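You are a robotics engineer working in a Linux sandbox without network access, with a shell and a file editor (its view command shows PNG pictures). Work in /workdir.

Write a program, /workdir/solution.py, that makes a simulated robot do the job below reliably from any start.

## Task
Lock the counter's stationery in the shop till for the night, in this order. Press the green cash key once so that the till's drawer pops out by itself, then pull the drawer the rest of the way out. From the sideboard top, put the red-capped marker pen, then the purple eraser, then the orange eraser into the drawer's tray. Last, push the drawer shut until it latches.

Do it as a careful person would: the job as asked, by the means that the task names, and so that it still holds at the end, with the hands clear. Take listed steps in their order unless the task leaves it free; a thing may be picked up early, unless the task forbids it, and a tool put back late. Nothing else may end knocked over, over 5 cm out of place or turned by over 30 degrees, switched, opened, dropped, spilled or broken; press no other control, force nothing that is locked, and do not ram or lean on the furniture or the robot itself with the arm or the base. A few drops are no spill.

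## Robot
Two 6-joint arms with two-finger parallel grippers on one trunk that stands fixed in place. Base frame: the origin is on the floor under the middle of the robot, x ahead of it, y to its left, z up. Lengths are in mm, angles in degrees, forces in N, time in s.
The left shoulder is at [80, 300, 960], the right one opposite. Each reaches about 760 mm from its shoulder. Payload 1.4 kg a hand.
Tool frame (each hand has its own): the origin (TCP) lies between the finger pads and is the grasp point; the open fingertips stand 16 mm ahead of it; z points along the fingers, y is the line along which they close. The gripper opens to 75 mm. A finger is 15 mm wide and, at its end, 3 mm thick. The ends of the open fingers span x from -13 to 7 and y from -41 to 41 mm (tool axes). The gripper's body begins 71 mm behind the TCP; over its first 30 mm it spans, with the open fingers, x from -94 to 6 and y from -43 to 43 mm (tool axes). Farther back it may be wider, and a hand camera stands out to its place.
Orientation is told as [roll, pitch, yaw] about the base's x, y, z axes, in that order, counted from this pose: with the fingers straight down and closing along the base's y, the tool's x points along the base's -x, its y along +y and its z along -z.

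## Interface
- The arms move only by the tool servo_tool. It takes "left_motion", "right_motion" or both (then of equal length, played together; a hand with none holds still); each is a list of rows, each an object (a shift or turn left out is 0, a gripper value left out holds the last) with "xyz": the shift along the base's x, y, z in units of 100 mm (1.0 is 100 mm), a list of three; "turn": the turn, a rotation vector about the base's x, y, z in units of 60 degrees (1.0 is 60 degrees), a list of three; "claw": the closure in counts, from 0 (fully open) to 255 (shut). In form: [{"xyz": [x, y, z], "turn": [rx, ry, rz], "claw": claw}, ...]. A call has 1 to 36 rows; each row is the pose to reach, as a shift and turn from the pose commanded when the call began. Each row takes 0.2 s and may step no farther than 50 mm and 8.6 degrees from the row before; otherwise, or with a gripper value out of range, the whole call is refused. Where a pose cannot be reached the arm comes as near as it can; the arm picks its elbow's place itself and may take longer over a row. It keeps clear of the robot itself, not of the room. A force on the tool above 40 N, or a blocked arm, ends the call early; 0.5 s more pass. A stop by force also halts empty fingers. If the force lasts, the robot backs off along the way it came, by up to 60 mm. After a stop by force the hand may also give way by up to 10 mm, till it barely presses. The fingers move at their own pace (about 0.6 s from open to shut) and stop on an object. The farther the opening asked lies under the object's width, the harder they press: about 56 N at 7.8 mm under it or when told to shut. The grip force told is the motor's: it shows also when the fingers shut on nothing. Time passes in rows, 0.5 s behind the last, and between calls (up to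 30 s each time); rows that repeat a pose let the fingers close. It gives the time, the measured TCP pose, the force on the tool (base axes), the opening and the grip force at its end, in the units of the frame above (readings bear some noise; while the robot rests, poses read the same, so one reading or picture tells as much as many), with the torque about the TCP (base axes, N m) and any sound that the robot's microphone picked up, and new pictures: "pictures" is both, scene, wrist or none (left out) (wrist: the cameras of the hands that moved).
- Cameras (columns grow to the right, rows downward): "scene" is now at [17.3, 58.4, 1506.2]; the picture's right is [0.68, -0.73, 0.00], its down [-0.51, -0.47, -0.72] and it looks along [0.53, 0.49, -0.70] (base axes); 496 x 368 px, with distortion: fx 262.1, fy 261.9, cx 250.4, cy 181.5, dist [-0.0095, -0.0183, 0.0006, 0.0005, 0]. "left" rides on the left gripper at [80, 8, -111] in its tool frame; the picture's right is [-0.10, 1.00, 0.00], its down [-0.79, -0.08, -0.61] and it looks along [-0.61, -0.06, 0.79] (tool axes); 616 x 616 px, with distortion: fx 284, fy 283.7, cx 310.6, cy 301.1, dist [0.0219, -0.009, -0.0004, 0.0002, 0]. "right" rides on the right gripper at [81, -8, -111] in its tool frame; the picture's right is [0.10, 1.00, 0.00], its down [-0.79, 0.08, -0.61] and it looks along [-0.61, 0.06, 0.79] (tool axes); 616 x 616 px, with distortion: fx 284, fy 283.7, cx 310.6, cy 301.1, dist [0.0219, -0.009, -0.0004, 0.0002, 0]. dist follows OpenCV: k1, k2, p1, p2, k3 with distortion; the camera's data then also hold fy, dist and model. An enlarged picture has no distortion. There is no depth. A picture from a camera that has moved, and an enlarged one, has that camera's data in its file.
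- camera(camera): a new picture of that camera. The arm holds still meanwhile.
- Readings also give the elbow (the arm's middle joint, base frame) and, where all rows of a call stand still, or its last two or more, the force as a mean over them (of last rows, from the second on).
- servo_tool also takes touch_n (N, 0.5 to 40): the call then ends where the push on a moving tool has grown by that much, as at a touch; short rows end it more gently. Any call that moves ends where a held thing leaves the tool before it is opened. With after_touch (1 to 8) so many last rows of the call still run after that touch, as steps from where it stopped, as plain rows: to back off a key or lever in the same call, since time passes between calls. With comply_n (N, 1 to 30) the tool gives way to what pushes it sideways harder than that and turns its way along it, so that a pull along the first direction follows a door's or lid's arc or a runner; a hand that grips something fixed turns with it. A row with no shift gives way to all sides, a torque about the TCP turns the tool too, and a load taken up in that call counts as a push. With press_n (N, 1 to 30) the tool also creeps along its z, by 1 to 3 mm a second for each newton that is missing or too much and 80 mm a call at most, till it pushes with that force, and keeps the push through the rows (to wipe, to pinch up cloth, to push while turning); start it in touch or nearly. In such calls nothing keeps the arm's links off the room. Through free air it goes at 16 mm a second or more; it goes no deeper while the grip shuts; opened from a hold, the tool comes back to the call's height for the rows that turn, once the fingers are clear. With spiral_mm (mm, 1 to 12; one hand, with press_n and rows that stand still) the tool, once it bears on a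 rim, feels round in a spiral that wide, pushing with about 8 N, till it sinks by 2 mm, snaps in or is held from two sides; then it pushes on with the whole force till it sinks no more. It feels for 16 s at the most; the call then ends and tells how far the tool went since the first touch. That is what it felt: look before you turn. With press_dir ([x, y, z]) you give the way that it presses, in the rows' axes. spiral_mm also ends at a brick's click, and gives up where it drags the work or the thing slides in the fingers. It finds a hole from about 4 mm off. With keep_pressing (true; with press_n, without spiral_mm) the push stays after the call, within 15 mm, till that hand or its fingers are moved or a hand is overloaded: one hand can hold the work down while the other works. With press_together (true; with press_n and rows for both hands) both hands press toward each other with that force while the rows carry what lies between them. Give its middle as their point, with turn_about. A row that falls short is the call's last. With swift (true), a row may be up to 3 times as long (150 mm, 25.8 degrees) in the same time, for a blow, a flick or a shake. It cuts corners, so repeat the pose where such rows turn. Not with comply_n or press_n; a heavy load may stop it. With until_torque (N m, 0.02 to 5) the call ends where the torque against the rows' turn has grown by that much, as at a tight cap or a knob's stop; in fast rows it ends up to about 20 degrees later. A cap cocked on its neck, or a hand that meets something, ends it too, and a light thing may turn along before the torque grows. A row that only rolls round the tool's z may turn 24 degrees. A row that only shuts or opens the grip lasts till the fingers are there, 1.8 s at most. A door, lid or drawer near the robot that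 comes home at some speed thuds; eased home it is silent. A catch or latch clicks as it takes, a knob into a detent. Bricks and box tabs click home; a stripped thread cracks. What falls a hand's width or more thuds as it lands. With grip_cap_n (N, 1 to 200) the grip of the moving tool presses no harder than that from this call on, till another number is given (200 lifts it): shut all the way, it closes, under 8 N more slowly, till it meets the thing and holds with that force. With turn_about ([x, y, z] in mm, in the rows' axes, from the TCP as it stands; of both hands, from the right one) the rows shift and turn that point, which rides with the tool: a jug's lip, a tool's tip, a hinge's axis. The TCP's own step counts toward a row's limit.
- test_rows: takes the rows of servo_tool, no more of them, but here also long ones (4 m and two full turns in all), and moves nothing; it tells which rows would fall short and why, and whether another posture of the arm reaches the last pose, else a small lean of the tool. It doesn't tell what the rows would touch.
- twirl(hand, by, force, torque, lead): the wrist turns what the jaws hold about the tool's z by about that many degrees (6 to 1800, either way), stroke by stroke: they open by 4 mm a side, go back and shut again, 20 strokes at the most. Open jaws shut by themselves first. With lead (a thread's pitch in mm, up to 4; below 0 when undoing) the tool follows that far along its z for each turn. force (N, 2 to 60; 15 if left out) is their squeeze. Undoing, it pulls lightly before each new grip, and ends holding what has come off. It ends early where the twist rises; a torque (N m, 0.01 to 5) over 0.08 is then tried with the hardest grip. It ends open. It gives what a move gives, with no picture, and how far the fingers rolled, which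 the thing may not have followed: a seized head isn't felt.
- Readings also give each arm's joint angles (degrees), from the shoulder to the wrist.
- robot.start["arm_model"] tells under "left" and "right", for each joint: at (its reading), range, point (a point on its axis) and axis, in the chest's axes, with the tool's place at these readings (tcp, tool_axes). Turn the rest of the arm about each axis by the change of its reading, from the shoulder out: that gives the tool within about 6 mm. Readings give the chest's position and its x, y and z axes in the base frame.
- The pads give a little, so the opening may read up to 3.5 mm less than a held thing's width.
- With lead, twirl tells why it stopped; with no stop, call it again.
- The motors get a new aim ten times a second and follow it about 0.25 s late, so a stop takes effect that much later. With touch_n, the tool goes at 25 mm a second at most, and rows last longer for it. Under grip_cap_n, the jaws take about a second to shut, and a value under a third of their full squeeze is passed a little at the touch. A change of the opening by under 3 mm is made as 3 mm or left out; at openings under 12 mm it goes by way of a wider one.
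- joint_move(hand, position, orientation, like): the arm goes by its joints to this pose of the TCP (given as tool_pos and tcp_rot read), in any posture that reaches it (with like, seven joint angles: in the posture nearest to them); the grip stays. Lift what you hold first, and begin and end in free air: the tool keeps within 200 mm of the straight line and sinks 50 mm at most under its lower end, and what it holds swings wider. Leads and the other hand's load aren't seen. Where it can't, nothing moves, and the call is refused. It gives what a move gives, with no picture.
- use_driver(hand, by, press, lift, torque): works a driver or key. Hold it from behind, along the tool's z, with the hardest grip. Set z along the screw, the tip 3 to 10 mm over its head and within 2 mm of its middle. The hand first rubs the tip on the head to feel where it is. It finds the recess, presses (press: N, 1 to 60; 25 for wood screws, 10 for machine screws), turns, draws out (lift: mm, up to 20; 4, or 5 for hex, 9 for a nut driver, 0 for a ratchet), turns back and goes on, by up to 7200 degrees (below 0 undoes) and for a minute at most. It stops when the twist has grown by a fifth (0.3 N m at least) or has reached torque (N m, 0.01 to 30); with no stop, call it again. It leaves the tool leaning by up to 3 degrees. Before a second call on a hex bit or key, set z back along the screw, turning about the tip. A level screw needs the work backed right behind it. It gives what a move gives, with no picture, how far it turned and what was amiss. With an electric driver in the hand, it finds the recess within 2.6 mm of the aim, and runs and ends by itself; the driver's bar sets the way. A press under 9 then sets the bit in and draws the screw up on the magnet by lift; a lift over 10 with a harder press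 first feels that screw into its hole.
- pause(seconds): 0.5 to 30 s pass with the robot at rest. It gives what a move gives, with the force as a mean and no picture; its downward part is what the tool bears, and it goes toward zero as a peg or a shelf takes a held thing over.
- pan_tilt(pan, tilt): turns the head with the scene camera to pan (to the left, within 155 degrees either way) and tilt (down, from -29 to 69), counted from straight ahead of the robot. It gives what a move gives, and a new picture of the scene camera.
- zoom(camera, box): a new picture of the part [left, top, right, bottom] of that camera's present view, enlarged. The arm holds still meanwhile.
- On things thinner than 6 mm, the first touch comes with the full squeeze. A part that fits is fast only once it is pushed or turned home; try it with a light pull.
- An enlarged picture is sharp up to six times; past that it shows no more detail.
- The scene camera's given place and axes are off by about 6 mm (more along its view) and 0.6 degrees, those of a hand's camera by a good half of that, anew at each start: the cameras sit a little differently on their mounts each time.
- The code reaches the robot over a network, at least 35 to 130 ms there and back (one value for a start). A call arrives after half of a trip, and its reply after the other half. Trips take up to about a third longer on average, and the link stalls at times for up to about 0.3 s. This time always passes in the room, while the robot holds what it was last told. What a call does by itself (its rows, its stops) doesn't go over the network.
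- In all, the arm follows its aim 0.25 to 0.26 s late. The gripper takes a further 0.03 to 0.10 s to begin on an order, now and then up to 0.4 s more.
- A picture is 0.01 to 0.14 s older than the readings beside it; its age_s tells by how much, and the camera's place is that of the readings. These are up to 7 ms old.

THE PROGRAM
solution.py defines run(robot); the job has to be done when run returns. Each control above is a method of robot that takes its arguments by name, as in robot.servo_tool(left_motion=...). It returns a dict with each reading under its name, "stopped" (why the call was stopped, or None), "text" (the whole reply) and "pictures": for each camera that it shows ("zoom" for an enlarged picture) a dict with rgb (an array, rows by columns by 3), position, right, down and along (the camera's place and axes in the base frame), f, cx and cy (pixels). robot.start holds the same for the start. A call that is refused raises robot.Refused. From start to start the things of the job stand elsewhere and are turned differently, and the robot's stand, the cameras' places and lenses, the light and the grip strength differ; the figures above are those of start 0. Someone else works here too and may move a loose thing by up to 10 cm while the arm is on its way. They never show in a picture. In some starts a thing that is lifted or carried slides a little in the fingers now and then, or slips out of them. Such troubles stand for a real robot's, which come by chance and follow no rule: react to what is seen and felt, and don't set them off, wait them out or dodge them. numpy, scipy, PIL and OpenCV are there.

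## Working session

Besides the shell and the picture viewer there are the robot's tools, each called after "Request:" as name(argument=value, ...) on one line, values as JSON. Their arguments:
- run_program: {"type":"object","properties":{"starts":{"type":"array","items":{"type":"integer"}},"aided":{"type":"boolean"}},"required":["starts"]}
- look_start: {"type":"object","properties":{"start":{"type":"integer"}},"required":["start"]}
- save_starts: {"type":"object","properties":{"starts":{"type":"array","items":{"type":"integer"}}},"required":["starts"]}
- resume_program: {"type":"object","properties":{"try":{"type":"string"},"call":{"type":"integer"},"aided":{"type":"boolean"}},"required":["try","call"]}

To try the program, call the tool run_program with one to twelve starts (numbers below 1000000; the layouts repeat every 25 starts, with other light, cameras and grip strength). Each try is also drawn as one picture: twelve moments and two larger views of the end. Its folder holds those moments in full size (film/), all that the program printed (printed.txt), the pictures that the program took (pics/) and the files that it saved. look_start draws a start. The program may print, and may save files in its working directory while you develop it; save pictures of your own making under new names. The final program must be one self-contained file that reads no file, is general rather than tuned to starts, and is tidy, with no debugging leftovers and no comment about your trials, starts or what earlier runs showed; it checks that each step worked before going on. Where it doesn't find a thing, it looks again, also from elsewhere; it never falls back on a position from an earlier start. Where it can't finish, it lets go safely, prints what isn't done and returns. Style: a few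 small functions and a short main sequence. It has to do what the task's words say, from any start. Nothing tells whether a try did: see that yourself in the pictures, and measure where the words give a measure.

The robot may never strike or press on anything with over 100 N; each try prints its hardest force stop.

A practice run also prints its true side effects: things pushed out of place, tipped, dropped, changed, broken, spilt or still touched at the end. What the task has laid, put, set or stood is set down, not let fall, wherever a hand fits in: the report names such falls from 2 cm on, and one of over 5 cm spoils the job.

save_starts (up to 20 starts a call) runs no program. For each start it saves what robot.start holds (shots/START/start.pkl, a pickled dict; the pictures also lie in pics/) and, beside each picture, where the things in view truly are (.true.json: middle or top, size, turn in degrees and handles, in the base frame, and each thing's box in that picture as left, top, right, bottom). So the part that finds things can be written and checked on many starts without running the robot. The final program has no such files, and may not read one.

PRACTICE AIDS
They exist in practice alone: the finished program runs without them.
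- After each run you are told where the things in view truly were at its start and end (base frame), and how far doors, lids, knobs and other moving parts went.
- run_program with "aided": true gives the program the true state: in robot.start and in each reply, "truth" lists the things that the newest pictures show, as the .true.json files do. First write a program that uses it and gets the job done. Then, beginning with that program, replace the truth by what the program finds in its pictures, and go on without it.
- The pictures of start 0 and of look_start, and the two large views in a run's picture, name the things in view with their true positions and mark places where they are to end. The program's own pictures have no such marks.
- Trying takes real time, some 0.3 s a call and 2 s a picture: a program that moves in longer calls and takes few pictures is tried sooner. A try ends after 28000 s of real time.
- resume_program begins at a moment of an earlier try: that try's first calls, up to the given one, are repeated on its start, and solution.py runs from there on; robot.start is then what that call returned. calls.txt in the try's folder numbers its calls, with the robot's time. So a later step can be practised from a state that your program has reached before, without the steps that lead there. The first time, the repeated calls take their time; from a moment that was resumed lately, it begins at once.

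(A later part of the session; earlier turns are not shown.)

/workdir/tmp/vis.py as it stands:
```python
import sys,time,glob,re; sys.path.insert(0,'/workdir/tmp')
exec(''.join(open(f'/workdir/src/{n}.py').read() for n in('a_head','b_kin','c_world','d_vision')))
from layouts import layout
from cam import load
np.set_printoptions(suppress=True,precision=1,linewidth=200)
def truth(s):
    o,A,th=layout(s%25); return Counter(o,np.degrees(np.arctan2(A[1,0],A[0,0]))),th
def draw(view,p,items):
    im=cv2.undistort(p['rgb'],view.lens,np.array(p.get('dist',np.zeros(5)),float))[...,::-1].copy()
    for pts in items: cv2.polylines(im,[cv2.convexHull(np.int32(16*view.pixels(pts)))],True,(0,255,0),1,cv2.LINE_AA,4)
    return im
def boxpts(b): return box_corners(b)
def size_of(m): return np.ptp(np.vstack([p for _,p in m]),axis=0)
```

```bash
cd /workdir && cat src/d_vision.py src/e_arm.py
```

```text
# ---------------------------------------------------------------- seeing

def ramp(values, start, end):
    return np.clip((values - start) / (end - start), 0, 1)


def white_balance(pixels, tint):
    """Gains for red, green and blue that give these pixels the tint that they are known to have."""
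    colour = pixels.mean((0, 1)) + 1e-3
    return np.clip(tint * colour[1] / colour, 0.7, 1.4)


class View:
    """A picture without distortion, its camera, and how much each pixel looks like each colour."""

    def __init__(self, picture, gains=1, shift=0):
        self.origin = np.array(picture['position'], float) + shift
        self.axes = np.array([picture[name] for name in ('right', 'down', 'along')], float)
        fx, fy = picture['f'], picture.get('fy', picture['f'])
        self.lens = np.array([[fx, 0, picture['cx']], [0, fy, picture['cy']], [0, 0, 1]])
        rgb = cv2.undistort(picture['rgb'], self.lens, np.array(picture.get('dist', np.zeros(5)), float))
        self.rgb = rgb = cv2.GaussianBlur(np.float32(np.minimum(rgb / 255 * gains, 1)), (0, 0), 0.7)
        hue, saturation, value = cv2.split(cv2.cvtColor(rgb, cv2.COLOR_RGB2HSV))
        self.redness = np.log((rgb[..., 0] + 0.02) / (rgb[..., 1] + 0.02))
        self.colours, self.hidden = {}, np.zeros(hue.shape, bool)
        for name, (middle, spread, least) in HUES.items():
            likeness = (ramp(abs(wrap(hue - middle)), spread + 3, spread - 3) * ramp(value, 0.06, 0.14)
                        * ramp(saturation, least - 0.07, least + 0.07))
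            self.colours[name] = cv2.morphologyEx(likeness, cv2.MORPH_CLOSE, np.ones((5, 5)))
        for name, (most, window, dim, bright) in WHITES.items():
            around = cv2.medianBlur(np.uint8(255 * rgb.min(-1)), window) / 255
            self.colours[name] = (ramp(saturation, most + 0.06, most - 0.06)
                                  * ramp((rgb.min(-1) + 0.03) / (around + 0.03), dim, bright))

    def pixels(self, points):
        seen = (points - self.origin) @ self.axes.T @ self.lens.T
        return seen[..., :2] / np.maximum(seen[..., 2:], 20)

    def sample(self, image, grid):
        """The image's values where it shows this grid of points."""
        return cv2.remap(image.astype(np.float32), self.pixels(grid).astype(np.float32), None, cv2.INTER_LINEAR)

    def paint(self, solids):
        """A picture that holds at each pixel the number, from 1 on, of the convex solid seen there."""
        canvas = np.zeros(self.redness.shape, np.uint8)
        for index in np.argsort([-np.linalg.norm(points.mean(0) - self.origin) for points in solids]):
            outline = cv2.convexHull(np.int32(16 * self.pixels(solids[index])))
            cv2.fillConvexPoly(canvas, outline, int(index) + 1, shift=4)
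        return canvas

    def agreement(self, model, place, yaw):
        """For each part of the model, how many pixels it covers there and how many of them have its colour."""
        axes = turn('Z', yaw)
        canvas = self.paint([carried(place, axes, points) for _, points in model])
        left, top, width, height = cv2.boundingRect(canvas)
        window = np.s_[top:top + height, left:left + width]
        masks = [(canvas[window] == index + 1, self.colours[colour][window]) for index, (colour, _) in enumerate(model)]
        return np.array([(mask.sum(), likeness[mask].sum()) for mask, likeness in masks]).T

    def spill(self, model, place, yaw):
        """How much of the model's hues lies just outside it, where there should be none."""
        covered = self.paint([carried(place, turn('Z', yaw), points) for _, points in model])
        ring = (cv2.dilate(covered, np.ones((17, 17))) > 0) & (cv2.dilate(covered, np.ones((7, 7))) == 0) & ~self.hidden
        return max(self.colours[colour][ring].sum() * (colour in HUES) for colour, _ in model) / (ring.sum() + 1)

    def hide(self, box):
        """What lies behind this box may have any colour."""
        self.hidden = self.paint([box_corners(box)]) > 0
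        for likeness in self.colours.values():
            likeness[self.hidden] = 0.45

    def rays_to(self, colour):
        """The directions from the camera to the largest patches of that colour."""
        _, _, stats, middles = cv2.connectedComponentsWithStats(np.uint8(self.colours[colour] > 0.5))
        areas = stats[:, cv2.CC_STAT_AREA]
        rays = [np.linalg.solve(self.lens, [*middles[label], 1]) @ self.axes
                for label in np.argsort(-areas)[:20] if label and areas[label] > 15]
        return [ray / np.linalg.norm(ray) for ray in rays]


def fit(view, model, start, expected, doubt):
    """Move the model's x, y, z and yaw until its colours lie on the picture's, but not far beyond their doubt."""
    weights = np.array([0.5 if colour == 'white' else 1 for colour, _ in model])
    scale = view.agreement(model, start[:3], start[3])[0] @ weights + 1

    def misfit(values):
        covered, agreeing = view.agreement(model, values[:3], values[3])
        return (covered / 2 - agreeing) @ weights / scale + 0.015 * np.sum(((values - expected) / doubt) ** 2)

    for reach in (6, 2):
        simplex = np.vstack([start, start + np.diag(np.minimum(doubt, reach))])
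        options = {'initial_simplex': simplex, 'xatol': 0.1, 'fatol': 1e-3}
        start = minimize(misfit, start, method='Nelder-Mead', options=options).x
    covered, agreeing = view.agreement(model, start[:3], start[3])
    colours = np.array([colour for colour, _ in model])
    parts = [colours == colour for colour in colours if colour != 'white'] + [...]
    share = min(agreeing[part].sum() / (covered[part].sum() + 10) for part in parts)
    return Sighting(start[:3], start[3], share - view.spill(model, start[:3], start[3]))


def best_of(sightings, least):
    return max((seen for seen in sightings if seen and seen.share > least), key=lambda seen: seen.share, default=None)


def find(view, model, height, allowed, least=0.55, rise=0.1):
    """The model, lying at this height at any allowed patch of its first colour; None if it isn't there."""
    colour, lead = model[0][0], model[0][1].mean(0)

    def share(guess):
        covered, agreeing = view.agreement(model, guess[:3], guess[3])
        return (agreeing / (covered + 30)).sum() - 2 * view.spill(model, guess[:3], guess[3])

    drop = height + lead[2] - view.origin[2]
    spots = [view.origin + ray * drop / ray[2] for ray in view.rays_to(colour) if ray[2] < 0]
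    guesses = [max((np.r_[spot - turn('Z', yaw) @ lead, yaw] for yaw in range(-180, 180, 15)), key=share)
               for spot in spots if allowed(spot)]
    return best_of((fit(view, model, guess, guess, np.array([50, 50, rise, 50]))
                    for guess in sorted(guesses, key=share)[-2:]), least)


def find_near(view, model, place, yaw, doubt):
    """The model close to where it is expected, as a hand's camera has it; None if it isn't there."""
    colour, lead = model[0][0], place + turn('Z', yaw) @ model[0][1].mean(0) - view.origin
    shifts = [ray * np.linalg.norm(lead) - lead for ray in view.rays_to(colour)]
    return best_of((fit(view, model, np.r_[place + shift, yaw], np.r_[place, yaw], np.array([doubt, doubt, doubt, 4]))
                    for shift in shifts if np.linalg.norm(shift) < 3 * doubt), 0.4)


def till_at(view, key):
    """The till with its cash key as sighted, and by how much the camera must be higher than it is said to be
    for the row of keys to have its length. None if the row's last key isn't there."""
    first, last = (key.place + steps * KEY_PITCH * turn('Z', key.yaw)[:, 1] for steps in (0.5, 4))
    last = fit(view, LAST_KEY, np.r_[last, key.yaw], np.r_[last, key.yaw], np.array([20, 20, 0.1, 2]))
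    row = last.place - first
    scale, yaw = 3.5 * KEY_PITCH / np.linalg.norm(row), np.degrees(np.arctan2(-row[0], row[1]))
    if last.share < 0.5 or abs(scale - 1) > 0.08:
        return None
    x, y, z = view.origin + scale * (first - view.origin) - turn('Z', yaw) @ (CASH_KEY + [0, KEY_PITCH / 2, 0])
    return Counter(np.array([x, y, TOP_Z]), yaw), TOP_Z - z


def drawer_opening(view, counter):
    """How far the drawer is out: below its grey front the picture turns brown across the whole width."""
    outs = np.arange(-25.0, TRAVEL + 30)
    strip = view.sample(view.redness, counter.at(FRONT_X - outs[:, None], np.linspace(-150, 150, 76), FRONT_BOTTOM))
    profile = np.percentile(strip, 15, axis=1)
    rise = np.convolve(profile, np.r_[np.ones(7), 0, -np.ones(7)] / 7, 'valid')
    first = np.argmax(rise > 0.7 * rise.max())
    return outs[7 + first + rise[first:first + 7].argmax()] if rise.max() > 0.07 else None


def clutter(view, counter, known):
    """Boxes round whatever else is not bare wood. What the picture allows to be tall is taken for a cash box,
    with a handle on its lid and a key in its front."""
    x, y = np.mgrid[SPACE_X[0]:SPACE_X[1]:2, SPACE_Y[0]:SPACE_Y[1]:2]
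    wood = np.median(view.sample(view.redness, counter.at(x, y, 0))[x < 0])
    solids = [box_corners(box, 3) for box in counter.till() + known]
    other = (view.redness < wood - 0.07) & (view.colours['blue'] < 0.1) & (view.paint(solids) == 0)

    def patches(height, least):
        mask = np.all([view.sample(other, counter.at(x, y, z)) > 0.5 for z in (0, height)], axis=0)
        mask = cv2.morphologyEx(np.uint8(mask), cv2.MORPH_CLOSE, np.ones((3, 3)))
        count, labels = cv2.connectedComponents(cv2.morphologyEx(mask, cv2.MORPH_OPEN, np.ones((least, least))))
        return [np.percentile([x[labels == n], y[labels == n]], [0, 100], axis=1).T for n in range(1, count)]

    boxes = [counter.box(xs, ys, (0, 2), 4) for xs, ys in patches(0, 5)]
    for xs, ys in patches(66, 19):
        boxes += [counter.box(xs + [-8, 60], ys, (0, 77)), counter.box(xs[0] + [50, 100], ys + [55, -55], (0, 102)),
                  counter.box(xs[0] + [-44, 0], ys.mean() + [-16, 12], (0, 48))]
    return boxes


class Head:
    """The head camera. Its colours and its given place are a little off; gains and shift make up for that."""

    def __init__(self, robot):
        self.robot, self.picture = robot, robot.start['pictures']['scene']
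        self.gains, self.shift = np.ones(3), np.zeros(3)

    def turn(self, pan, tilt):
        self.picture = self.robot.pan_tilt(pan=float(pan), tilt=float(tilt))['pictures']['scene']
        return View(self.picture, self.gains, self.shift)

    def face(self, point):
        x, y, z = point - self.picture['position']
        self.turn(*np.degrees([np.arctan2(y, x), np.arctan2(-z, np.hypot(x, y))]))

    def zoom(self, point, radius):
        view = View(self.picture, self.gains, self.shift)
        half = np.array([4 / 3, 1]) * radius * self.picture['f'] / ((point - view.origin) @ view.axes[2])
        box = np.clip([view.pixels(point) - half, view.pixels(point) + half], 0, view.redness.shape[::-1])
        reply = self.robot.zoom(camera='scene', box=box.astype(int).ravel().tolist())
        return View(reply['pictures']['zoom'], self.gains, self.shift)


# ---------------------------------------------------------------- moving an arm

def turn_between(axes, target):
    return Rotation.from_matrix(target @ axes.T).as_rotvec(degrees=True)


def turned(axes, vector):
    return Rotation.from_rotvec(vector, degrees=True).as_matrix() @ axes


def between(pose, target, step=30):
    """Poses on the straight way to the target, a row's length apart."""
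    shift, twist = target[0] - pose[0], turn_between(pose[1], target[1])
    count = int(max(np.linalg.norm(shift) / step, np.linalg.norm(twist) / 7)) + 1
    return [(pose[0] + share * shift, turned(pose[1], share * twist)) for share in np.arange(1, count + 1) / count]


def joint_path(hand, stops):
    """Poses on the way through these joint angles, a row's length apart."""
    poses = []
    for start, end in itertools.pairwise(stops):
        place, axes = forward(hand, np.linspace(start, end, 21))
        rows = max(np.linalg.norm(np.diff(place, axis=0), axis=1).max() / 45,
                   max(np.linalg.norm(turn_between(a, b)) for a, b in itertools.pairwise(axes)) / 8) * 20
        poses += zip(*forward(hand, np.linspace(start, end, int(rows) + 2)[1:]))
    return poses


class Arm:
    """One arm. Its joints are soft, so the pose it is aimed at and the pose it reads are kept apart.
    Its error is what has to be added to a place for the hand to truly get there."""

    def __init__(self, robot, hand):
        self.robot, self.hand, self.reply = robot, hand, robot.start
        self.aim, self.error = self.pose, np.zeros(3)
        self.gains = white_balance(robot.start['pictures'][hand]['rgb'][GRIPPER_IN_VIEW], GRIPPER_TINT)

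    @property
    def pose(self):
        axes = Rotation.from_euler('xyz', self.reply[f'{self.hand}_tcp_rot'], degrees=True).as_matrix() @ DOWN
        return np.array(self.reply[f'{self.hand}_tool_pos']), axes

    @property
    def opening(self):
        return self.reply[f'{self.hand}_gripper_width']

    @property
    def holding(self):
        return self.opening > 5 and self.reply[f'{self.hand}_grasp_force'] > 10

    @property
    def clicked(self):
        return 'click' in str(self.reply.get('heard'))

    def play(self, poses, opening=None):
        """Go through the poses; False if the robot ended the move early."""
        for first in range(0, len(poses), 20):
            part = [forward(self.hand, np.clip(inverse(self.hand, *pose)[0], *JOINT_RANGE))
                    for pose in poses[first:first + 20]]
            rows = [{'xyz': ((place - self.aim[0]) / 100).tolist(),
                     'turn': (turn_between(self.aim[1], axes) / 60).tolist()} for place, axes in part]
            if opening is not None:
                rows[0]['claw'] = int(255 * (1 - min(opening / FULL_OPENING, 1)))
            self.reply = self.robot.servo_tool(**{f'{self.hand}_motion': rows})
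            self.aim = self.pose if self.reply['stopped'] else part[-1]
            log(self)  #DEV
            if self.reply['stopped']:
                return False
        return True

    def grip(self, opening):
        self.play([self.aim], opening)

    def line(self, pose, step=30):
        return self.play(between(self.aim, pose, step))

    def shift(self, vector, step=30):
        return self.line((self.aim[0] + vector, self.aim[1]), step)

    def feel(self, through, way, lag, beyond):
        """Creep along the line through that point, and at most so far beyond it, until something clicks or holds
        the tool back by lag more than the joints' friction does. Tells how far short of the point it ended."""
        friction = abs(way[2]) * np.linalg.norm((through - shoulder(self.hand))[:2]) / 45
        before = np.inf
        while (short := (through - self.pose[0]) @ way) > -beyond:
            if (self.aim[0] - self.pose[0]) @ way > friction + lag + np.clip(short - 3, 0, 8):
                break
            aside = np.clip(0.6 * (through - self.pose[0] - short * way), -2.5, 2.5) * (before - short > 2)
            before = short
            if not self.play([(self.aim[0] + 4 * way + aside, self.aim[1])]) or self.clicked:
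                break
        return (through - self.pose[0]) @ way

    def lower(self, pose, lag, beyond):
        """Come down to the pose, the last stretch by feel."""
        self.line((pose[0] + 12 * UP, pose[1]), 15)
        return self.feel(pose[0], -UP, lag, beyond)

    def travel(self, pose, boxes, opening=None, load=np.empty((0, 3))):
        """Swing to the pose by the joints, leaning back from the shoulder as far as it takes to pass over the boxes."""
        start, end = (inverse(self.hand, *p)[0] for p in (self.aim, pose))
        width = self.opening if opening is None else max(opening, self.opening)
        boxes = boxes + [ROBOT_PLATE, BELOW_TOP]

        def stops(first, second):
            back = np.array([0, -1, 0, 0, 0, 0])
            return [start] + [q + lift * back for q, lift in ((start, first), (end, second)) if lift] + [end]

        def cost(lifts):
            joints = np.vstack([np.linspace(a, b, 30) for a, b in itertools.pairwise(stops(*lifts))])
            place, axes = forward(self.hand, joints)
            centres, radii = hand_balls(self.hand, place, axes, width)
            centres = np.concatenate([centres, carried(place, axes, load)], 1)
            share = gaps(centres, np.r_[radii, np.zeros(len(load))], boxes)
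            wanted = np.minimum(np.minimum(share[0], share[-1]), 1.5)
            return np.maximum(wanted - share.min(0), 0).sum() + sum(lifts) / 150

        lifts = min(itertools.product((0, 4, 8, 14, 22, 32), repeat=2), key=cost)
        print('   travel', lifts, round(cost(lifts) - sum(lifts) / 150, 2))  #DEV
        return self.play(joint_path(self.hand, stops(*lifts)), opening)

    def park(self, boxes):
        """Out to the side and clear of the head camera's view."""
        pose = forward(self.hand, PARKED * [SIDE[self.hand], 1, 1, 1, 1, 1])
        if np.linalg.norm(self.pose[0] - pose[0]) > 50:
            self.line(backed_off(self.aim, 40))
            self.travel(pose, boxes)
            if np.linalg.norm(self.pose[0] - pose[0]) > 10 or np.linalg.norm(turn_between(self.pose[1], pose[1])) > 3:
                self.aim = self.pose

    def view(self):
        return View(self.robot.camera(camera=self.hand)['pictures'][self.hand], self.gains)
```

```bash
cd /workdir && cat src/f_job.py src/z_dev.py build.sh
```

```text
# ---------------------------------------------------------------- the job

class Job:
    """The robot's arms and head, and what they have found out about the counter."""

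    def __init__(self, robot):
        self.robot, self.head, self.counter = robot, Head(robot), None
        self.arms = {hand: Arm(robot, hand) for hand in SIDE}

    def park(self, but=None):
        for hand, arm in self.arms.items():
            if hand != but:
                arm.park(self.counter.everything() if self.counter else [])

    def withdraw(self):
        """Let go of the drawer, or of a thing that has been set down, and take both hands clear."""
        for arm in self.arms.values():
            if arm.holding:
                arm.grip(arm.opening + 14)
        self.park()

    def bring(self, hand, pose, opening):
        """That arm at the pose, with the other one out of its way."""
        self.park(but=hand)
        self.arms[hand].travel(pose, self.counter.everything(), opening)
        return self.arms[hand]

    def spot(self, name, view, in_drawer, rise=0.1):
        """The thing as the view shows it, in the drawer or else on the sideboard; None if it isn't there."""
        def allowed(point):
            x, y, _ = self.counter.local(point)
            if in_drawer:
                return FRONT_X - self.counter.drawer - 15 < x < FRONT_X + 15 and abs(y) < TRAY_Y + 30
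            return x > SPACE_X[0] - 15 and y > SPACE_Y[0]

        size, model = THINGS[name]
        return find(view, model, TOP_Z + TRAY_FLOOR * in_drawer + size[2] / 2, allowed, 0.45, rise)

    def survey(self):
        """With both arms out of the way, see how far the drawer is out and where the things lie."""
        counter = self.counter
        self.park()
        for radius in (180, 260):
            drawer = self.head.zoom(counter.at(-240, 0, 50), radius)
            if (out := drawer_opening(drawer, counter)) is not None:
                break
        else:
            raise Failed('the drawer cannot be made out')
        counter.slide_drawer(float(np.clip(out, 0, TRAVEL)))
        print('SURVEY drawer', out)  #DEV
        drawer.hide(counter.drawer_front(counter.drawer))
        top = self.head.zoom(counter.at(-50, 340, 0), 200)
        counter.things = {name: counter.things[name] for name in counter.stowed}
        for name in THINGS:
            inside = self.spot(name, drawer, True) if counter.drawer > TRAVEL / 2 else None
            counter.note(name, best_of([inside, self.spot(name, top, False)], 0))
        counter.clutter = clutter(top, counter, list(counter.things.values()))

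    def locate(self, name):
        """Where the head camera has missed the thing, look for it from above with a hand's camera."""
        counter = self.counter
        tray_x = np.mean(TRAY_X) - counter.drawer
        for x, y in ((tray_x, 60), (tray_x, -60), (40, 220), (-110, 270), (-110, 420), (-110, 570)):
            if name not in counter.things:
                plan, pose = plan_look(counter, counter.at(x, y, 0))
                print('LOOK', name, plan)  #DEV
                view = self.bring(plan.hand, pose, FULL_OPENING).view()
                counter.note(name, self.spot(name, view, x == tray_x, 8))
        if name not in counter.things:
            raise Failed(f'the {name} is nowhere to be seen')


def close_in(arm, poses, model, place, yaw, doubt):
    """Look at the model from each pose, which tells the arm's error there. False if a look misses it."""
    for pose in poses:
        arm.line((pose[0] + arm.error, pose[1]))
        seen = find_near(arm.view(), model, place + arm.error, yaw, doubt)
        print('   close_in', 40 if pose is poses[-1] else 85, seen and (seen.place - place, round(wrap(seen.yaw - yaw), 1), round(seen.share, 2)))  #DEV
        if seen is None:
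            return False
        arm.error, doubt = seen.place - place, 6
    return True


def find_till(job):
    """Find the till by its row of keys, whichever way the camera's colours lean, and balance them on its deck."""
    head = job.head
    for arm in job.arms.values():
        arm.shift(60 * UP)
    job.park()
    directions = (job.robot.start['head pan, tilt'], (0, 40), (45, 40), (-45, 40), (90, 40), (-90, 40))
    for (pan, tilt), warmth in itertools.product(directions, (0, 0.13, -0.13)):
        head.gains = np.exp(warmth * np.array([1, 0, -0.7]))
        key = find(head.turn(pan, tilt), KEY_ROW, TOP_Z + KEY_TOP, lambda spot: np.hypot(*spot[:2]) < 1100, 0.25)
        if key:
            rough = Counter(key.place - turn('Z', key.yaw) @ CASH_KEY, key.yaw)
            head.face(rough.at(-130, 130, 0))
            view = head.zoom(rough.at(-90, 0, 125), 145)
            key = find(view, KEYS, TOP_Z + KEY_TOP, lambda spot: True, 0.6)
            if key and (till := till_at(view, key)):
                job.counter, head.shift = till[0], head.shift + till[1] * UP
                deck = rough.at(*np.mgrid[-130:-110:2, 0:120:2], 125)
                head.gains = head.gains * white_balance(view.sample(view.rgb, deck), DECK_TINT)
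                print('TILL', job.counter.origin, job.counter.yaw, till[1])  #DEV
                return job.survey()
    raise Failed('no till in sight')


def press_key(job):
    """Press the cash key until it clicks. Most of the error that the hand sees at the key is the head camera's."""
    counter = job.counter
    for attempt in range(5):
        plan, pose = plan_press(counter)
        print('PRESS', plan)  #DEV
        looks = [backed_off(pose, HOVER), backed_off(pose, NEAR)]
        arm = job.bring(plan.hand, looks[0], 0)
        if not close_in(arm, looks, KEYS, counter.at(*CASH_KEY), counter.yaw, 15):
            find_till(job)
            counter = job.counter
            continue
        pose, off = (pose[0] + arm.error, pose[1]), arm.error * [0.75, 0.75, 0]
        counter.origin, job.head.shift, arm.error = counter.origin + off, job.head.shift + off, arm.error - off
        if attempt == 0 and np.linalg.norm(off) > 8:
            continue
        arm.lower(pose, 28, 30)
        print('   pressed', (arm.pose[0] - pose[0])[2], arm.clicked)  #DEV
        clicked, counter.drawer = arm.clicked, TRAVEL
        arm.shift(-5 * UP)
        arm.line(backed_off(pose, 30))
        job.survey()
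        if counter.drawer > 25:
            return
        if clicked:
            break
    raise Failed('the drawer did not pop out')


def pull_drawer(job):
    """Take the drawer by the top edge of its front and pull it to its stop."""
    counter = job.counter
    for _ in range(4):
        plan, pose = plan_pull(counter, 60)
        print('PULL', plan)  #DEV
        arm, way = job.bring(plan.hand, backed_off(pose, HOVER), 60), -counter.axes[:, 0]
        if arm.lower(pose, 2, 0) < 10:
            arm.grip(0)
        print('   gripped', arm.opening, arm.pose[0] - pose[0])  #DEV
        if arm.holding:
            end = arm.pose[0] + (TRAVEL - counter.drawer) * way
            arm.shift(max(TRAVEL - counter.drawer - 10, 0) * way, 12)
            arm.feel(end, way, 14, 30)
            print('   pulled', (end - arm.pose[0]) @ way)  #DEV
            counter.slide_drawer(TRAVEL)
            arm.line(arm.pose)
        arm.grip(40)
        arm.shift(30 * UP)
        job.survey()
        if counter.drawer > TRAVEL - 10:
            return
    raise Failed('the drawer does not come fully out')


def set_down(job, arm, name, grasp, pose, highest):
    """Carry the thing to the pose and let go once it rests there, unless it is held up higher than that."""
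    above = (pose[0] + 100 * UP, pose[1])
    arm.travel(above, job.counter.everything(but=name), load=grasp.load)
    if arm.holding:
        short = arm.lower((pose[0] + 8 * UP, pose[1]), 0, 30) + 8
        print('   laid', short, arm.pose[0] - pose[0])  #DEV
        if short < highest:
            arm.grip(arm.opening + 14)
        arm.line(above, 20)


def carry(job, name, plan, site, retry):
    """Pick the thing up and lay it at the site; whatever cannot be laid there goes back where it was.
    On a retry the hand's camera searches more widely, and the head camera's word will do if it finds nothing."""
    lying, boxes = job.counter.things[name], job.counter.everything(but=name)
    grasp = grasp_on(lying, *plan.values[:5])
    looks, aloft = lookouts(plan.hand, lying, grasp, boxes), lifted(plan.hand, job.counter, grasp.pose, boxes)
    print('   looks', len(looks), looks[0][0] - backed_off(grasp.pose, HOVER)[0])  #DEV
    arm = job.bring(plan.hand, looks[0], grasp.opening)
    if not close_in(arm, looks, THINGS[name].model, lying.centre, lying.yaw, 14 if retry else 9) and not retry:
        return
    taken = (grasp.pose[0] + arm.error, grasp.pose[1])
    arm.line(backed_off(taken, NEAR if len(looks) > 1 else HOVER))
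    short = arm.lower(taken, 3, 20)
    if short < 18:
        arm.grip(0)
    print('   touched', short, arm.pose[0] - taken[0], 'width', arm.opening)  #DEV
    if not grasp.width - 12 < arm.opening < grasp.width + 4:
        arm.grip(grasp.opening)
        arm.line(backed_off(taken), 15)
        return
    try:
        arm.line((taken[0] + 12 * UP, taken[1]), 15)
        arm.line((aloft + arm.error, taken[1]), 15)
        if arm.holding:
            place, axes = laid_at(job.counter, grasp, site[0], *plan.values[5:])
            set_down(job, arm, name, grasp, (place + arm.error / 2, axes), 30)
    finally:
        if arm.holding:
            set_down(job, arm, name, grasp, taken, np.inf)


def fill_tray(job):
    """Put the things in the tray in their order; one that lies awkwardly is first moved to a handier place."""
    counter, tried, moved = job.counter, [], set()
    for _ in range(24):
        name = next((name for name in THINGS if name not in counter.stowed), None)
        if name is None:
            return
        if name not in counter.things:
            job.locate(name)
            continue
        if counter.drawer < TRAVEL - 20:
            pull_drawer(job)
            continue
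        centre, site = counter.things[name].centre, tray_site(counter)
        missed = [plan for place, plan in tried if np.linalg.norm(place - centre) < 15]
        plan = plan_carry(counter, name, site, missed)
        print('CARRY', name, plan)  #DEV
        if plan.cost > 4 and name not in moved:
            detour = plan_carry(counter, name, handy_site(counter), missed)
            print('  detour', detour)  #DEV
            if detour.cost + 2 < plan.cost:
                plan, site = detour, handy_site(counter)
                moved.add(name)
        if plan.cost > 40:
            raise Failed(f'the {name} cannot be reached safely')
        carry(job, name, plan, site, retry=bool(missed))
        tried.append((centre, plan))
        job.survey()
    raise Failed(f'the {name} does not end up in the tray')


def shut_drawer(job):
    """Push the drawer's front with shut fingers until the latch clicks and the drawer stays in."""
    counter = job.counter
    for _ in range(3):
        plan, (place, axes) = plan_push(counter)
        print('PUSH', plan)  #DEV
        way = counter.axes[:, 0]
        arm = job.bring(plan.hand, (place - 35 * way + 70 * UP, axes), 0)
        arm.lower((place - 35 * way, axes), 2, 0)
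        arm.shift((35 + counter.drawer - 20) * way, 15)
        arm.feel(place + counter.drawer * way, way, 45, 30)
        print('   pushed', (place + counter.drawer * way - arm.pose[0]) @ way, arm.clicked)  #DEV
        arm.shift(-60 * way)
        job.survey()
        if counter.drawer < 8:
            return
    raise Failed('the drawer does not latch')


def run(robot):
    job = Job(robot)
    steps = [find_till, press_key, pull_drawer, fill_tray, shut_drawer]
    try:
        while steps:
            steps[0](job)
            steps.pop(0)
    except (Failed, robot.Refused) as trouble:
        undone = ', '.join(step.__name__.replace('_', ' ') for step in steps)
        print(f'Stopped: {trouble}. Not done: {undone}.')
        job.withdraw()
np.set_printoptions(suppress=True, precision=1, linewidth=250)
import builtins
def print(*a):
    if str(a[0]).startswith('Stopped'): builtins.print(*a)
    with open('log.txt', 'a') as f: builtins.print(*a, file=f)
KNOWN = ('t:', 'left_', 'right_', 'chest', 'head pan', 'heard')
def log(a):
    r = a.reply
    extra = [l for l in r['text'].split('\n') if l.strip() and not l.startswith(KNOWN)]
    print(f"      .{r['t']:.0f}s {a.hand[0]} at {a.pose[0]} err {a.pose[0] - a.aim[0]} {np.linalg.norm(turn_between(a.aim[1], a.pose[1])):.1f} F {r[a.hand + '_ft_force']} w {a.opening}", r['stopped'] or '', r.get('heard', ''), *extra)


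#!/bin/sh
# dev build: with logging;  ./build.sh final : clean file
cd /workdir/src
if [ "$1" = final ]; then cat a_head.py b_kin.py c_world.py d_vision.py e_arm.py f_job.py | grep -v '#DEV' > ../solution.py
else cat a_head.py z_dev.py b_kin.py c_world.py d_vision.py e_arm.py f_job.py > ../solution.py; fi
python3 -c "import runpy; runpy.run_path('/workdir/solution.py')"
```

```bash
cd /workdir && ./build.sh && timeout 500 python3 tmp/casttest.py 0 4 2>&1 | tail -20
```

```text
310 | 6 9 999 ... | 6 9 999 ... | X NOKEY| X NOKEY| 6 9 999 ... | 6 9 998 ... | 6 9 999 ... 
314 | 7 9 999 ... | 5 8 999 ... | X NOKEY| 7 9 999 ... | 6 9 999 ... | 7 9 999 ... | 7 9 999 ... 
318 | 7 9 999 ... | 5 9 999 ... | X NOKEY| 7 9 999 ... | 6 9 999 ... | 7 9 998 ... | 7 9 999 ... 
323 | 6 9 979 ... | 6 9 979 ... | X NOKEY| X NOKEY| 6 9 979 ... | 6 9 996 ... | 6 9 979 ... 
343 | 8 10 999 ... | 5 8 999 ... | 5 9 999 ... | 8 10 999 ... | 6 9 999 ... | 8 10 999 ... | 8 10 999 ... 
326 | 7 9 999 ... | 6 9 999 ... | X NOKEY| X NOKEY| 5 9 999 ... | 7 9 999 ... | 7 9 999 ... 
342 | 7 9 999 ... | 6 9 999 ... | X NOKEY| 5 7 999 ... | 7 9 999 ... | 7 9 999 ... | 7 9 999 ... 
447 | 6 9 999 ... | 4 8 999 ... | X NOKEY| 6 9 999 ... | 4 9 999 ... | 5 9 996 ... | 6 9 999 ... 
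```

Request:
run_program(starts=[501,603,604,608,614,617,622,623])

```text
start 501: the program ran to its end; ended at 313 s after 213 calls; force stops 0; side effects: none; picture: runs/019_start501/film.png
truly, at the start (base frame, mm): cash till key middle [737.0, 197.0, 934.0], slid to -0.0 (shut 0.0, open 4.0); till drawer middle [669.0, 287.0, 832.0], slid to 0.0 (shut 0.0, open 150.0); marker pen middle [470.0, 463.0, 809.0], turned 137.0 degrees; till coin tray top [627.0, 245.0, 816.0], turned -45.0 degrees; eraser middle [421.0, 371.0, 806.0], turned 174.0 degrees; eraser middle [556.0, 482.0, 806.0], turned -166.0 degrees; twenty pence till key middle [578.0, 355.0, 934.0], slid to -0.0 (shut 0.0, open 4.0); coin middle [368.0, 495.0, 801.0], turned -45.0 degrees; fifty pence till key middle [618.0, 315.0, 934.0], slid to -0.0 (shut 0.0, open 4.0); one pound fifty till key middle [658.0, 276.0, 934.0], slid to -0.0 (shut 0.0, open 4.0); clear till key middle [697.0, 236.0, 934.0], slid to -0.0 (shut 0.0, open 4.0); shop till middle [707.0, 325.0, 902.0], turned -45.0 degrees; cash box lid middle [500.0, 670.0, 876.0], turned to -0.0 degrees (shut 0.0, open 105.0); cash box middle [502.0, 672.0, 826.0], turned -45.0 degrees; top sideboard drawer middle [334.0, 631.0, 630.0], slid to 0.0 (shut 0.0, open 308.0); shop till cord middle [781.0, 526.0, 818.0]
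truly, at the end (base frame, mm): cash till key middle [737.0, 197.0, 934.0], slid to -0.0 (shut 0.0, open 4.0); till drawer middle [669.0, 287.0, 832.0], slid to -0.0 (shut 0.0, open 150.0); till coin tray top [627.0, 245.0, 816.0], turned -45.0 degrees; eraser middle [647.0, 252.0, 822.0], turned 129.0 degrees
truly, parts that move: cash till key slides from 0 (shut) to 4 (open) mm: -0 at the start, -0 to 2.5 on the way, -0 at the end; till drawer slides from 0 (shut) to 150 (open) mm: 0 at the start, 0 to 150 on the way, -0 at the end; twenty pence till key slides from 0 (shut) to 4 (open) mm: -0 at the start, -0 to -0 on the way, -0 at the end; fifty pence till key slides from 0 (shut) to 4 (open) mm: -0 at the start, -0 to -0 on the way, -0 at the end; one pound fifty till key slides from 0 (shut) to 4 (open) mm: -0 at the start, -0 to -0 on the way, -0 at the end; clear till key slides from 0 (shut) to 4 (open) mm: -0 at the start, -0 to -0 on the way, -0 at the end; cash box lid turns from 0 (shut) to 105 (open) degrees: -0 at the start, -0 to -0 on the way, -0 at the end; top sideboard drawer slides from 0 (shut) to 308 (open) mm: 0 at the start, 0 to 0 on the way, 0 at the end

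start 603: the program ran to its end; ended at 287 s after 197 calls; force stops 0; side effects: none; picture: runs/019_start603/film.png
truly, at the start (base frame, mm): cash till key middle [737.0, 197.0, 934.0], slid to -0.0 (shut 0.0, open 4.0); till drawer middle [669.0, 287.0, 832.0], slid to 0.0 (shut 0.0, open 150.0); marker pen middle [456.0, 401.0, 809.0], turned 27.0 degrees; eraser middle [355.0, 423.0, 806.0], turned -48.0 degrees; eraser middle [576.0, 501.0, 806.0], turned 158.0 degrees; twenty pence till key middle [578.0, 355.0, 934.0], slid to -0.0 (shut 0.0, open 4.0); coin middle [368.0, 495.0, 801.0], turned -45.0 degrees; fifty pence till key middle [618.0, 315.0, 934.0], slid to -0.0 (shut 0.0, open 4.0); one pound fifty till key middle [658.0, 276.0, 934.0], slid to -0.0 (shut 0.0, open 4.0); clear till key middle [697.0, 236.0, 934.0], slid to -0.0 (shut 0.0, open 4.0); shop till middle [707.0, 325.0, 902.0], turned -45.0 degrees; cash box lid middle [500.0, 670.0, 876.0], turned to -0.0 degrees (shut 0.0, open 105.0); cash box middle [502.0, 672.0, 826.0], turned -45.0 degrees; top sideboard drawer middle [334.0, 631.0, 630.0], slid to 0.0 (shut 0.0, open 308.0); shop till cord middle [781.0, 526.0, 818.0]
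truly, at the end (base frame, mm): cash till key middle [737.0, 197.0, 934.0], slid to -0.0 (shut 0.0, open 4.0); till drawer middle [669.0, 287.0, 832.0], slid to -0.0 (shut 0.0, open 150.0); marker pen middle [627.0, 209.0, 824.0], turned -51.0 degrees; till coin tray top [627.0, 245.0, 816.0], turned -45.0 degrees; eraser middle [568.0, 306.0, 822.0], turned -135.0 degrees
truly, parts that move: cash till key slides from 0 (shut) to 4 (open) mm: -0 at the start, -0 to 4 on the way, -0 at the end; till drawer slides from 0 (shut) to 150 (open) mm: 0 at the start, 0 to 150 on the way, -0 at the end; twenty pence till key slides from 0 (shut) to 4 (open) mm: -0 at the start, -0 to -0 on the way, -0 at the end; fifty pence till key slides from 0 (shut) to 4 (open) mm: -0 at the start, -0 to -0 on the way, -0 at the end; one pound fifty till key slides from 0 (shut) to 4 (open) mm: -0 at the start, -0 to -0 on the way, -0 at the end; clear till key slides from 0 (shut) to 4 (open) mm: -0 at the start, -0 to -0 on the way, -0 at the end; cash box lid turns from 0 (shut) to 105 (open) degrees: -0 at the start, -0 to -0 on the way, -0 at the end; top sideboard drawer slides from 0 (shut) to 308 (open) mm: 0 at the start, 0 to 0 on the way, 0 at the end

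start 604: the program ran to its end; ended at 288 s after 193 calls; force stops 0; side effects: none; picture: runs/019_start604/film.png
truly, at the start (base frame, mm): cash till key middle [660.0, -182.0, 934.0], slid to -0.0 (shut 0.0, open 4.0); till drawer middle [676.0, -70.0, 832.0], slid to 0.0 (shut 0.0, open 150.0); marker pen middle [563.0, 326.0, 809.0], turned -86.0 degrees; eraser middle [675.0, 212.0, 806.0], turned -41.0 degrees; eraser middle [696.0, 283.0, 806.0], turned 48.0 degrees; coin middle [610.0, 290.0, 801.0], turned -90.0 degrees; clear till key middle [660.0, -126.0, 934.0], slid to -0.0 (shut 0.0, open 4.0); bag of carded red buttons middle [570.0, -575.0, 765.0], turned -86.0 degrees; one pound fifty till key middle [660.0, -70.0, 934.0], slid to -0.0 (shut 0.0, open 4.0); twenty pence till key middle [660.0, 42.0, 934.0], slid to -0.0 (shut 0.0, open 4.0); fifty pence till key middle [660.0, -14.0, 934.0], slid to -0.0 (shut 0.0, open 4.0); bag of carded blue buttons middle [505.0, -675.0, 765.0], turned -95.0 degrees; top sideboard drawer middle [682.0, 410.0, 630.0], slid to 0.0 (shut 0.0, open 308.0); cash box lid middle [828.0, 320.0, 876.0], turned to -0.0 degrees (shut 0.0, open 105.0); cash box middle [830.0, 320.0, 826.0], turned -90.0 degrees; shop till middle [730.0, -70.0, 902.0], turned -90.0 degrees
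truly, at the end (base frame, mm): cash till key middle [660.0, -182.0, 934.0], slid to -0.0 (shut 0.0, open 4.0); till drawer middle [676.0, -70.0, 832.0], slid to -0.0 (shut 0.0, open 150.0); marker pen middle [609.0, -12.0, 825.0], turned 81.0 degrees; till coin tray top [617.0, -70.0, 816.0], turned -90.0 degrees; eraser middle [615.0, -159.0, 822.0], turned -24.0 degrees
truly, parts that move: cash till key slides from 0 (shut) to 4 (open) mm: -0 at the start, -0 to 3.8 on the way, -0 at the end; till drawer slides from 0 (shut) to 150 (open) mm: 0 at the start, 0 to 150 on the way, -0 at the end; clear till key slides from 0 (shut) to 4 (open) mm: -0 at the start, -0 to -0 on the way, -0 at the end; one pound fifty till key slides from 0 (shut) to 4 (open) mm: -0 at the start, -0 to -0 on the way, -0 at the end; twenty pence till key slides from 0 (shut) to 4 (open) mm: -0 at the start, -0 to -0 on the way, -0 at the end; fifty pence till key slides from 0 (shut) to 4 (open) mm: -0 at the start, -0 to -0 on the way, -0 at the end; top sideboard drawer slides from 0 (shut) to 308 (open) mm: 0 at the start, 0 to 0 on the way, 0 at the end; cash box lid turns from 0 (shut) to 105 (open) degrees: -0 at the start, -0 to -0 on the way, -0 at the end

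start 608: the program ran to its end; ended at 644 s after 408 calls; force stops 1, the hardest at 40 N; side effects: till was pushed out of place; picture: runs/019_start608/film.png
truly, at the start (base frame, mm): cash till key middle [610.0, -432.0, 934.0], slid to -0.0 (shut 0.0, open 4.0); till drawer middle [626.0, -320.0, 832.0], slid to 0.0 (shut 0.0, open 150.0); marker pen middle [586.0, 81.0, 808.0], turned -24.0 degrees; eraser middle [508.0, -56.0, 806.0], turned -83.0 degrees; eraser middle [686.0, -110.0, 806.0], turned -161.0 degrees; floral cotton square middle [672.0, 437.0, 801.0], its own corners [[522.0, 592.0, 801.0], [518.0, 310.0, 803.0], [804.0, 294.0, 801.0], [810.0, 577.0, 803.0]], 100% lying open; coin middle [560.0, 40.0, 801.0], turned -90.0 degrees; bag of carded red buttons middle [520.0, -825.0, 765.0], turned -86.0 degrees; top sideboard drawer middle [632.0, 160.0, 630.0], slid to 0.0 (shut 0.0, open 308.0); cash box key middle [689.0, 69.0, 836.0], turned to 0.0 degrees (shut 0.0, open 90.0); bag of carded blue buttons middle [455.0, -925.0, 765.0], turned -95.0 degrees; cash box lid middle [778.0, 70.0, 876.0], turned to -0.0 degrees (shut 0.0, open 105.0)
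truly, at the end (base frame, mm): cash till key middle [616.0, -508.0, 934.0], slid to -0.0 (shut 0.0, open 4.0); till drawer middle [629.0, -396.0, 832.0], slid to -0.0 (shut 0.0, open 150.0); marker pen middle [556.0, -365.0, 826.0], turned -97.0 degrees; till coin tray top [570.0, -398.0, 816.0], turned -89.0 degrees; eraser middle [581.0, -370.0, 822.0], turned 86.0 degrees; eraser middle [571.0, -272.0, 822.0], turned 168.0 degrees
truly, parts that move: cash till key slides from 0 (shut) to 4 (open) mm: -0 at the start, -0 to 4 on the way, -0 at the end; till drawer slides from 0 (shut) to 150 (open) mm: 0 at the start, 0 to 150 on the way, -0 at the end; top sideboard drawer slides from 0 (shut) to 308 (open) mm: 0 at the start, 0 to 0 on the way, 0 at the end; cash box key turns from 0 (shut) to 90 (open) degrees: 0 at the start, 0 to 0 on the way, 0 at the end; cash box lid turns from 0 (shut) to 105 (open) degrees: -0 at the start, -0 to -0 on the way, -0 at the end; clear till key slides from 0 (shut) to 4 (open) mm: -0 at the start, -0 to -0 on the way, -0 at the end; one pound fifty till key slides from 0 (shut) to 4 (open) mm: -0 at the start, -0 to -0 on the way, -0 at the end; fifty pence till key slides from 0 (shut) to 4 (open) mm: -0 at the start, -0 to -0 on the way, -0 at the end

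start 614: the program ran to its end; ended at 338 s after 198 calls; force stops 0; side effects: none; picture: runs/019_start614/film.png
truly, at the start (base frame, mm): cash till key middle [710.0, -232.0, 934.0], slid to -0.0 (shut 0.0, open 4.0); till drawer middle [726.0, -120.0, 832.0], slid to 0.0 (shut 0.0, open 150.0); marker pen middle [647.0, 307.0, 809.0], turned 45.0 degrees; eraser middle [607.0, 189.0, 806.0], turned 111.0 degrees; eraser middle [751.0, 163.0, 806.0], turned -60.0 degrees; coin middle [660.0, 240.0, 801.0], turned -90.0 degrees; clear till key middle [710.0, -176.0, 934.0], slid to -0.0 (shut 0.0, open 4.0); one pound fifty till key middle [710.0, -120.0, 934.0], slid to -0.0 (shut 0.0, open 4.0); fifty pence till key middle [710.0, -64.0, 934.0], slid to -0.0 (shut 0.0, open 4.0); bag of carded red buttons middle [620.0, -625.0, 765.0], turned -86.0 degrees; top sideboard drawer middle [732.0, 360.0, 630.0], slid to 0.0 (shut 0.0, open 308.0); twenty pence till key middle [710.0, -8.0, 934.0], slid to -0.0 (shut 0.0, open 4.0)
truly, at the end (base frame, mm): cash till key middle [710.0, -232.0, 934.0], slid to -0.0 (shut 0.0, open 4.0); till drawer middle [726.0, -120.0, 832.0], slid to -0.0 (shut 0.0, open 150.0); marker pen middle [654.0, -67.0, 824.0], turned -89.0 degrees; eraser middle [696.0, -48.0, 822.0], turned -80.0 degrees
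truly, parts that move: cash till key slides from 0 (shut) to 4 (open) mm: -0 at the start, -0 to 3.6 on the way, -0 at the end; till drawer slides from 0 (shut) to 150 (open) mm: 0 at the start, 0 to 150 on the way, -0 at the end; clear till key slides from 0 (shut) to 4 (open) mm: -0 at the start, -0 to -0 on the way, -0 at the end; one pound fifty till key slides from 0 (shut) to 4 (open) mm: -0 at the start, -0 to -0 on the way, -0 at the end; fifty pence till key slides from 0 (shut) to 4 (open) mm: -0 at the start, -0 to -0 on the way, -0 at the end; top sideboard drawer slides from 0 (shut) to 308 (open) mm: 0 at the start, 0 to 0 on the way, 0 at the end; twenty pence till key slides from 0 (shut) to 4 (open) mm: -0 at the start, -0 to -0 on the way, -0 at the end; cash box key turns from 0 (shut) to 90 (open) degrees: 0 at the start, 0 to 0 on the way, 0 at the end

start 617: the program ran to its end; ended at 289 s after 184 calls; force stops 0; side effects: none; picture: runs/019_start617/film.png
truly, at the start (base frame, mm): cash till key middle [660.0, -282.0, 934.0], slid to -0.0 (shut 0.0, open 4.0); till drawer middle [676.0, -170.0, 832.0], slid to 0.0 (shut 0.0, open 150.0); marker pen middle [629.0, 213.0, 809.0], turned -13.0 degrees; eraser middle [571.0, 110.0, 806.0], turned -79.0 degrees; eraser middle [656.0, 127.0, 806.0], turned 160.0 degrees; coin middle [610.0, 190.0, 801.0], turned -90.0 degrees; clear till key middle [660.0, -226.0, 934.0], slid to -0.0 (shut 0.0, open 4.0); one pound fifty till key middle [660.0, -170.0, 934.0], slid to -0.0 (shut 0.0, open 4.0); fifty pence till key middle [660.0, -114.0, 934.0], slid to -0.0 (shut 0.0, open 4.0); twenty pence till key middle [660.0, -58.0, 934.0], slid to -0.0 (shut 0.0, open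 4.0); top sideboard drawer middle [682.0, 310.0, 630.0], slid to 0.0 (shut 0.0, open 308.0); shop till middle [730.0, -170.0, 902.0], turned -90.0 degrees; bag of carded red buttons middle [570.0, -675.0, 765.0], turned -86.0 degrees; cash box lid middle [828.0, 220.0, 876.0], turned to -0.0 degrees (shut 0.0, open 105.0); floral cotton square middle [722.0, 587.0, 801.0], its own corners [[572.0, 742.0, 801.0], [568.0, 460.0, 803.0], [854.0, 444.0, 801.0], [860.0, 727.0, 803.0]], 100% lying open; cash box middle [830.0, 220.0, 826.0], turned -90.0 degrees
truly, at the end (base frame, mm): cash till key middle [660.0, -282.0, 934.0], slid to -0.0 (shut 0.0, open 4.0); till drawer middle [676.0, -170.0, 832.0], slid to -0.0 (shut 0.0, open 150.0); marker pen middle [602.0, -123.0, 825.0], turned -93.0 degrees; till coin tray top [617.0, -170.0, 816.0], turned -90.0 degrees; eraser middle [638.0, -73.0, 822.0], turned 96.0 degrees
truly, parts that move: cash till key slides from 0 (shut) to 4 (open) mm: -0 at the start, -0 to 4 on the way, -0 at the end; till drawer slides from 0 (shut) to 150 (open) mm: 0 at the start, 0 to 150 on the way, -0 at the end; clear till key slides from 0 (shut) to 4 (open) mm: -0 at the start, -0 to -0 on the way, -0 at the end; one pound fifty till key slides from 0 (shut) to 4 (open) mm: -0 at the start, -0 to -0 on the way, -0 at the end; fifty pence till key slides from 0 (shut) to 4 (open) mm: -0 at the start, -0 to -0 on the way, -0 at the end; twenty pence till key slides from 0 (shut) to 4 (open) mm: -0 at the start, -0 to -0 on the way, -0 at the end; top sideboard drawer slides from 0 (shut) to 308 (open) mm: 0 at the start, 0 to 0 on the way, 0 at the end; cash box lid turns from 0 (shut) to 105 (open) degrees: -0 at the start,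 -0 to -0 on the way, -0 at the end

start 622: the program ran to its end; ended at 281 s after 189 calls; force stops 0; side effects: none; picture: runs/019_start622/film.png
truly, at the start (base frame, mm): cash till key middle [808.0, 126.0, 934.0], slid to -0.0 (shut 0.0, open 4.0); till drawer middle [739.0, 216.0, 832.0], slid to 0.0 (shut 0.0, open 150.0); marker pen middle [457.0, 459.0, 809.0], turned -81.0 degrees; till coin tray top [698.0, 175.0, 816.0], turned -45.0 degrees; eraser middle [450.0, 337.0, 806.0], turned 116.0 degrees; eraser middle [533.0, 293.0, 806.0], turned 40.0 degrees; coin middle [438.0, 424.0, 801.0], turned -45.0 degrees; twenty pence till key middle [649.0, 284.0, 934.0], slid to -0.0 (shut 0.0, open 4.0); cash box key middle [509.0, 536.0, 836.0], turned to 0.0 degrees (shut 0.0, open 90.0); fifty pence till key middle [689.0, 245.0, 934.0], slid to -0.0 (shut 0.0, open 4.0); one pound fifty till key middle [728.0, 205.0, 934.0], slid to -0.0 (shut 0.0, open 4.0); cash box lid middle [571.0, 599.0, 876.0], turned to -0.0 degrees (shut 0.0, open 105.0); cash box middle [573.0, 601.0, 826.0], turned -45.0 degrees; top sideboard drawer middle [404.0, 560.0, 630.0], slid to 0.0 (shut 0.0, open 308.0); clear till key middle [768.0, 165.0, 934.0], slid to -0.0 (shut 0.0, open 4.0); shop till middle [778.0, 255.0, 902.0], turned -45.0 degrees
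truly, at the end (base frame, mm): cash till key middle [808.0, 126.0, 934.0], slid to -0.0 (shut 0.0, open 4.0); till drawer middle [739.0, 216.0, 832.0], slid to 0.0 (shut 0.0, open 150.0); marker pen middle [656.0, 206.0, 825.0], turned 131.0 degrees; eraser middle [681.0, 217.0, 822.0], turned 131.0 degrees
truly, parts that move: cash till key slides from 0 (shut) to 4 (open) mm: -0 at the start, -0 to 2.2 on the way, -0 at the end; till drawer slides from 0 (shut) to 150 (open) mm: 0 at the start, 0 to 150 on the way, 0 at the end; twenty pence till key slides from 0 (shut) to 4 (open) mm: -0 at the start, -0 to -0 on the way, -0 at the end; cash box key turns from 0 (shut) to 90 (open) degrees: 0 at the start, 0 to 0 on the way, 0 at the end; fifty pence till key slides from 0 (shut) to 4 (open) mm: -0 at the start, -0 to -0 on the way, -0 at the end; one pound fifty till key slides from 0 (shut) to 4 (open) mm: -0 at the start, -0 to -0 on the way, -0 at the end; cash box lid turns from 0 (shut) to 105 (open) degrees: -0 at the start, -0 to -0 on the way, -0 at the end; top sideboard drawer slides from 0 (shut) to 308 (open) mm: 0 at the start, 0 to 0 on the way, 0 at the end

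start 623: the program ran to its end; ended at 296 s after 188 calls; force stops 0; side effects: none; picture: runs/019_start623/film.png
truly, at the start (base frame, mm): cash till key middle [610.0, -332.0, 934.0], slid to -0.0 (shut 0.0, open 4.0); till drawer middle [626.0, -220.0, 832.0], slid to 0.0 (shut 0.0, open 150.0); marker pen middle [547.0, 190.0, 809.0], turned -176.0 degrees; till coin tray top [567.0, -220.0, 816.0], turned -90.0 degrees; eraser middle [508.0, 111.0, 806.0], turned -131.0 degrees; eraser middle [654.0, 61.0, 806.0], turned -122.0 degrees; coin middle [560.0, 140.0, 801.0], turned -90.0 degrees; bag of carded red buttons middle [520.0, -725.0, 765.0], turned -86.0 degrees; bag of carded blue buttons middle [455.0, -825.0, 765.0], turned -95.0 degrees; top sideboard drawer middle [632.0, 260.0, 630.0], slid to 0.0 (shut 0.0, open 308.0); floral cotton square middle [672.0, 537.0, 801.0], its own corners [[522.0, 692.0, 801.0], [518.0, 410.0, 803.0], [804.0, 394.0, 801.0], [810.0, 677.0, 803.0]], 100% lying open; cash box lid middle [778.0, 170.0, 876.0], turned to -0.0 degrees (shut 0.0, open 105.0); cash box middle [780.0, 170.0, 826.0], turned -90.0 degrees; bag of carded green buttons middle [442.0, -965.0, 765.0], turned -76.0 degrees
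truly, at the end (base frame, mm): cash till key middle [610.0, -332.0, 934.0], slid to -0.0 (shut 0.0, open 4.0); till drawer middle [626.0, -220.0, 832.0], slid to -0.0 (shut 0.0, open 150.0); marker pen middle [553.0, -173.0, 826.0], turned 90.0 degrees; eraser middle [586.0, -162.0, 822.0], turned -97.0 degrees
truly, parts that move: cash till key slides from 0 (shut) to 4 (open) mm: -0 at the start, -0 to 4 on the way, -0 at the end; till drawer slides from 0 (shut) to 150 (open) mm: 0 at the start, 0 to 150 on the way, -0 at the end; top sideboard drawer slides from 0 (shut) to 308 (open) mm: 0 at the start, 0 to 0 on the way, 0 at the end; cash box lid turns from 0 (shut) to 105 (open) degrees: -0 at the start, -0 to -0 on the way, -0 at the end; clear till key slides from 0 (shut) to 4 (open) mm: -0 at the start, -0 to -0 on the way, -0 at the end; one pound fifty till key slides from 0 (shut) to 4 (open) mm: -0 at the start, -0 to -0 on the way, -0 at the end; sealer timer dial turns from 0 (shut) to 150 (open) degrees: 0 at the start, 0 to 0 on the way, 0 at the end; fifty pence till key slides from 0 (shut) to 4 (open) mm: -0 at the start, -0 to -0 on the way, -0 at the end
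```

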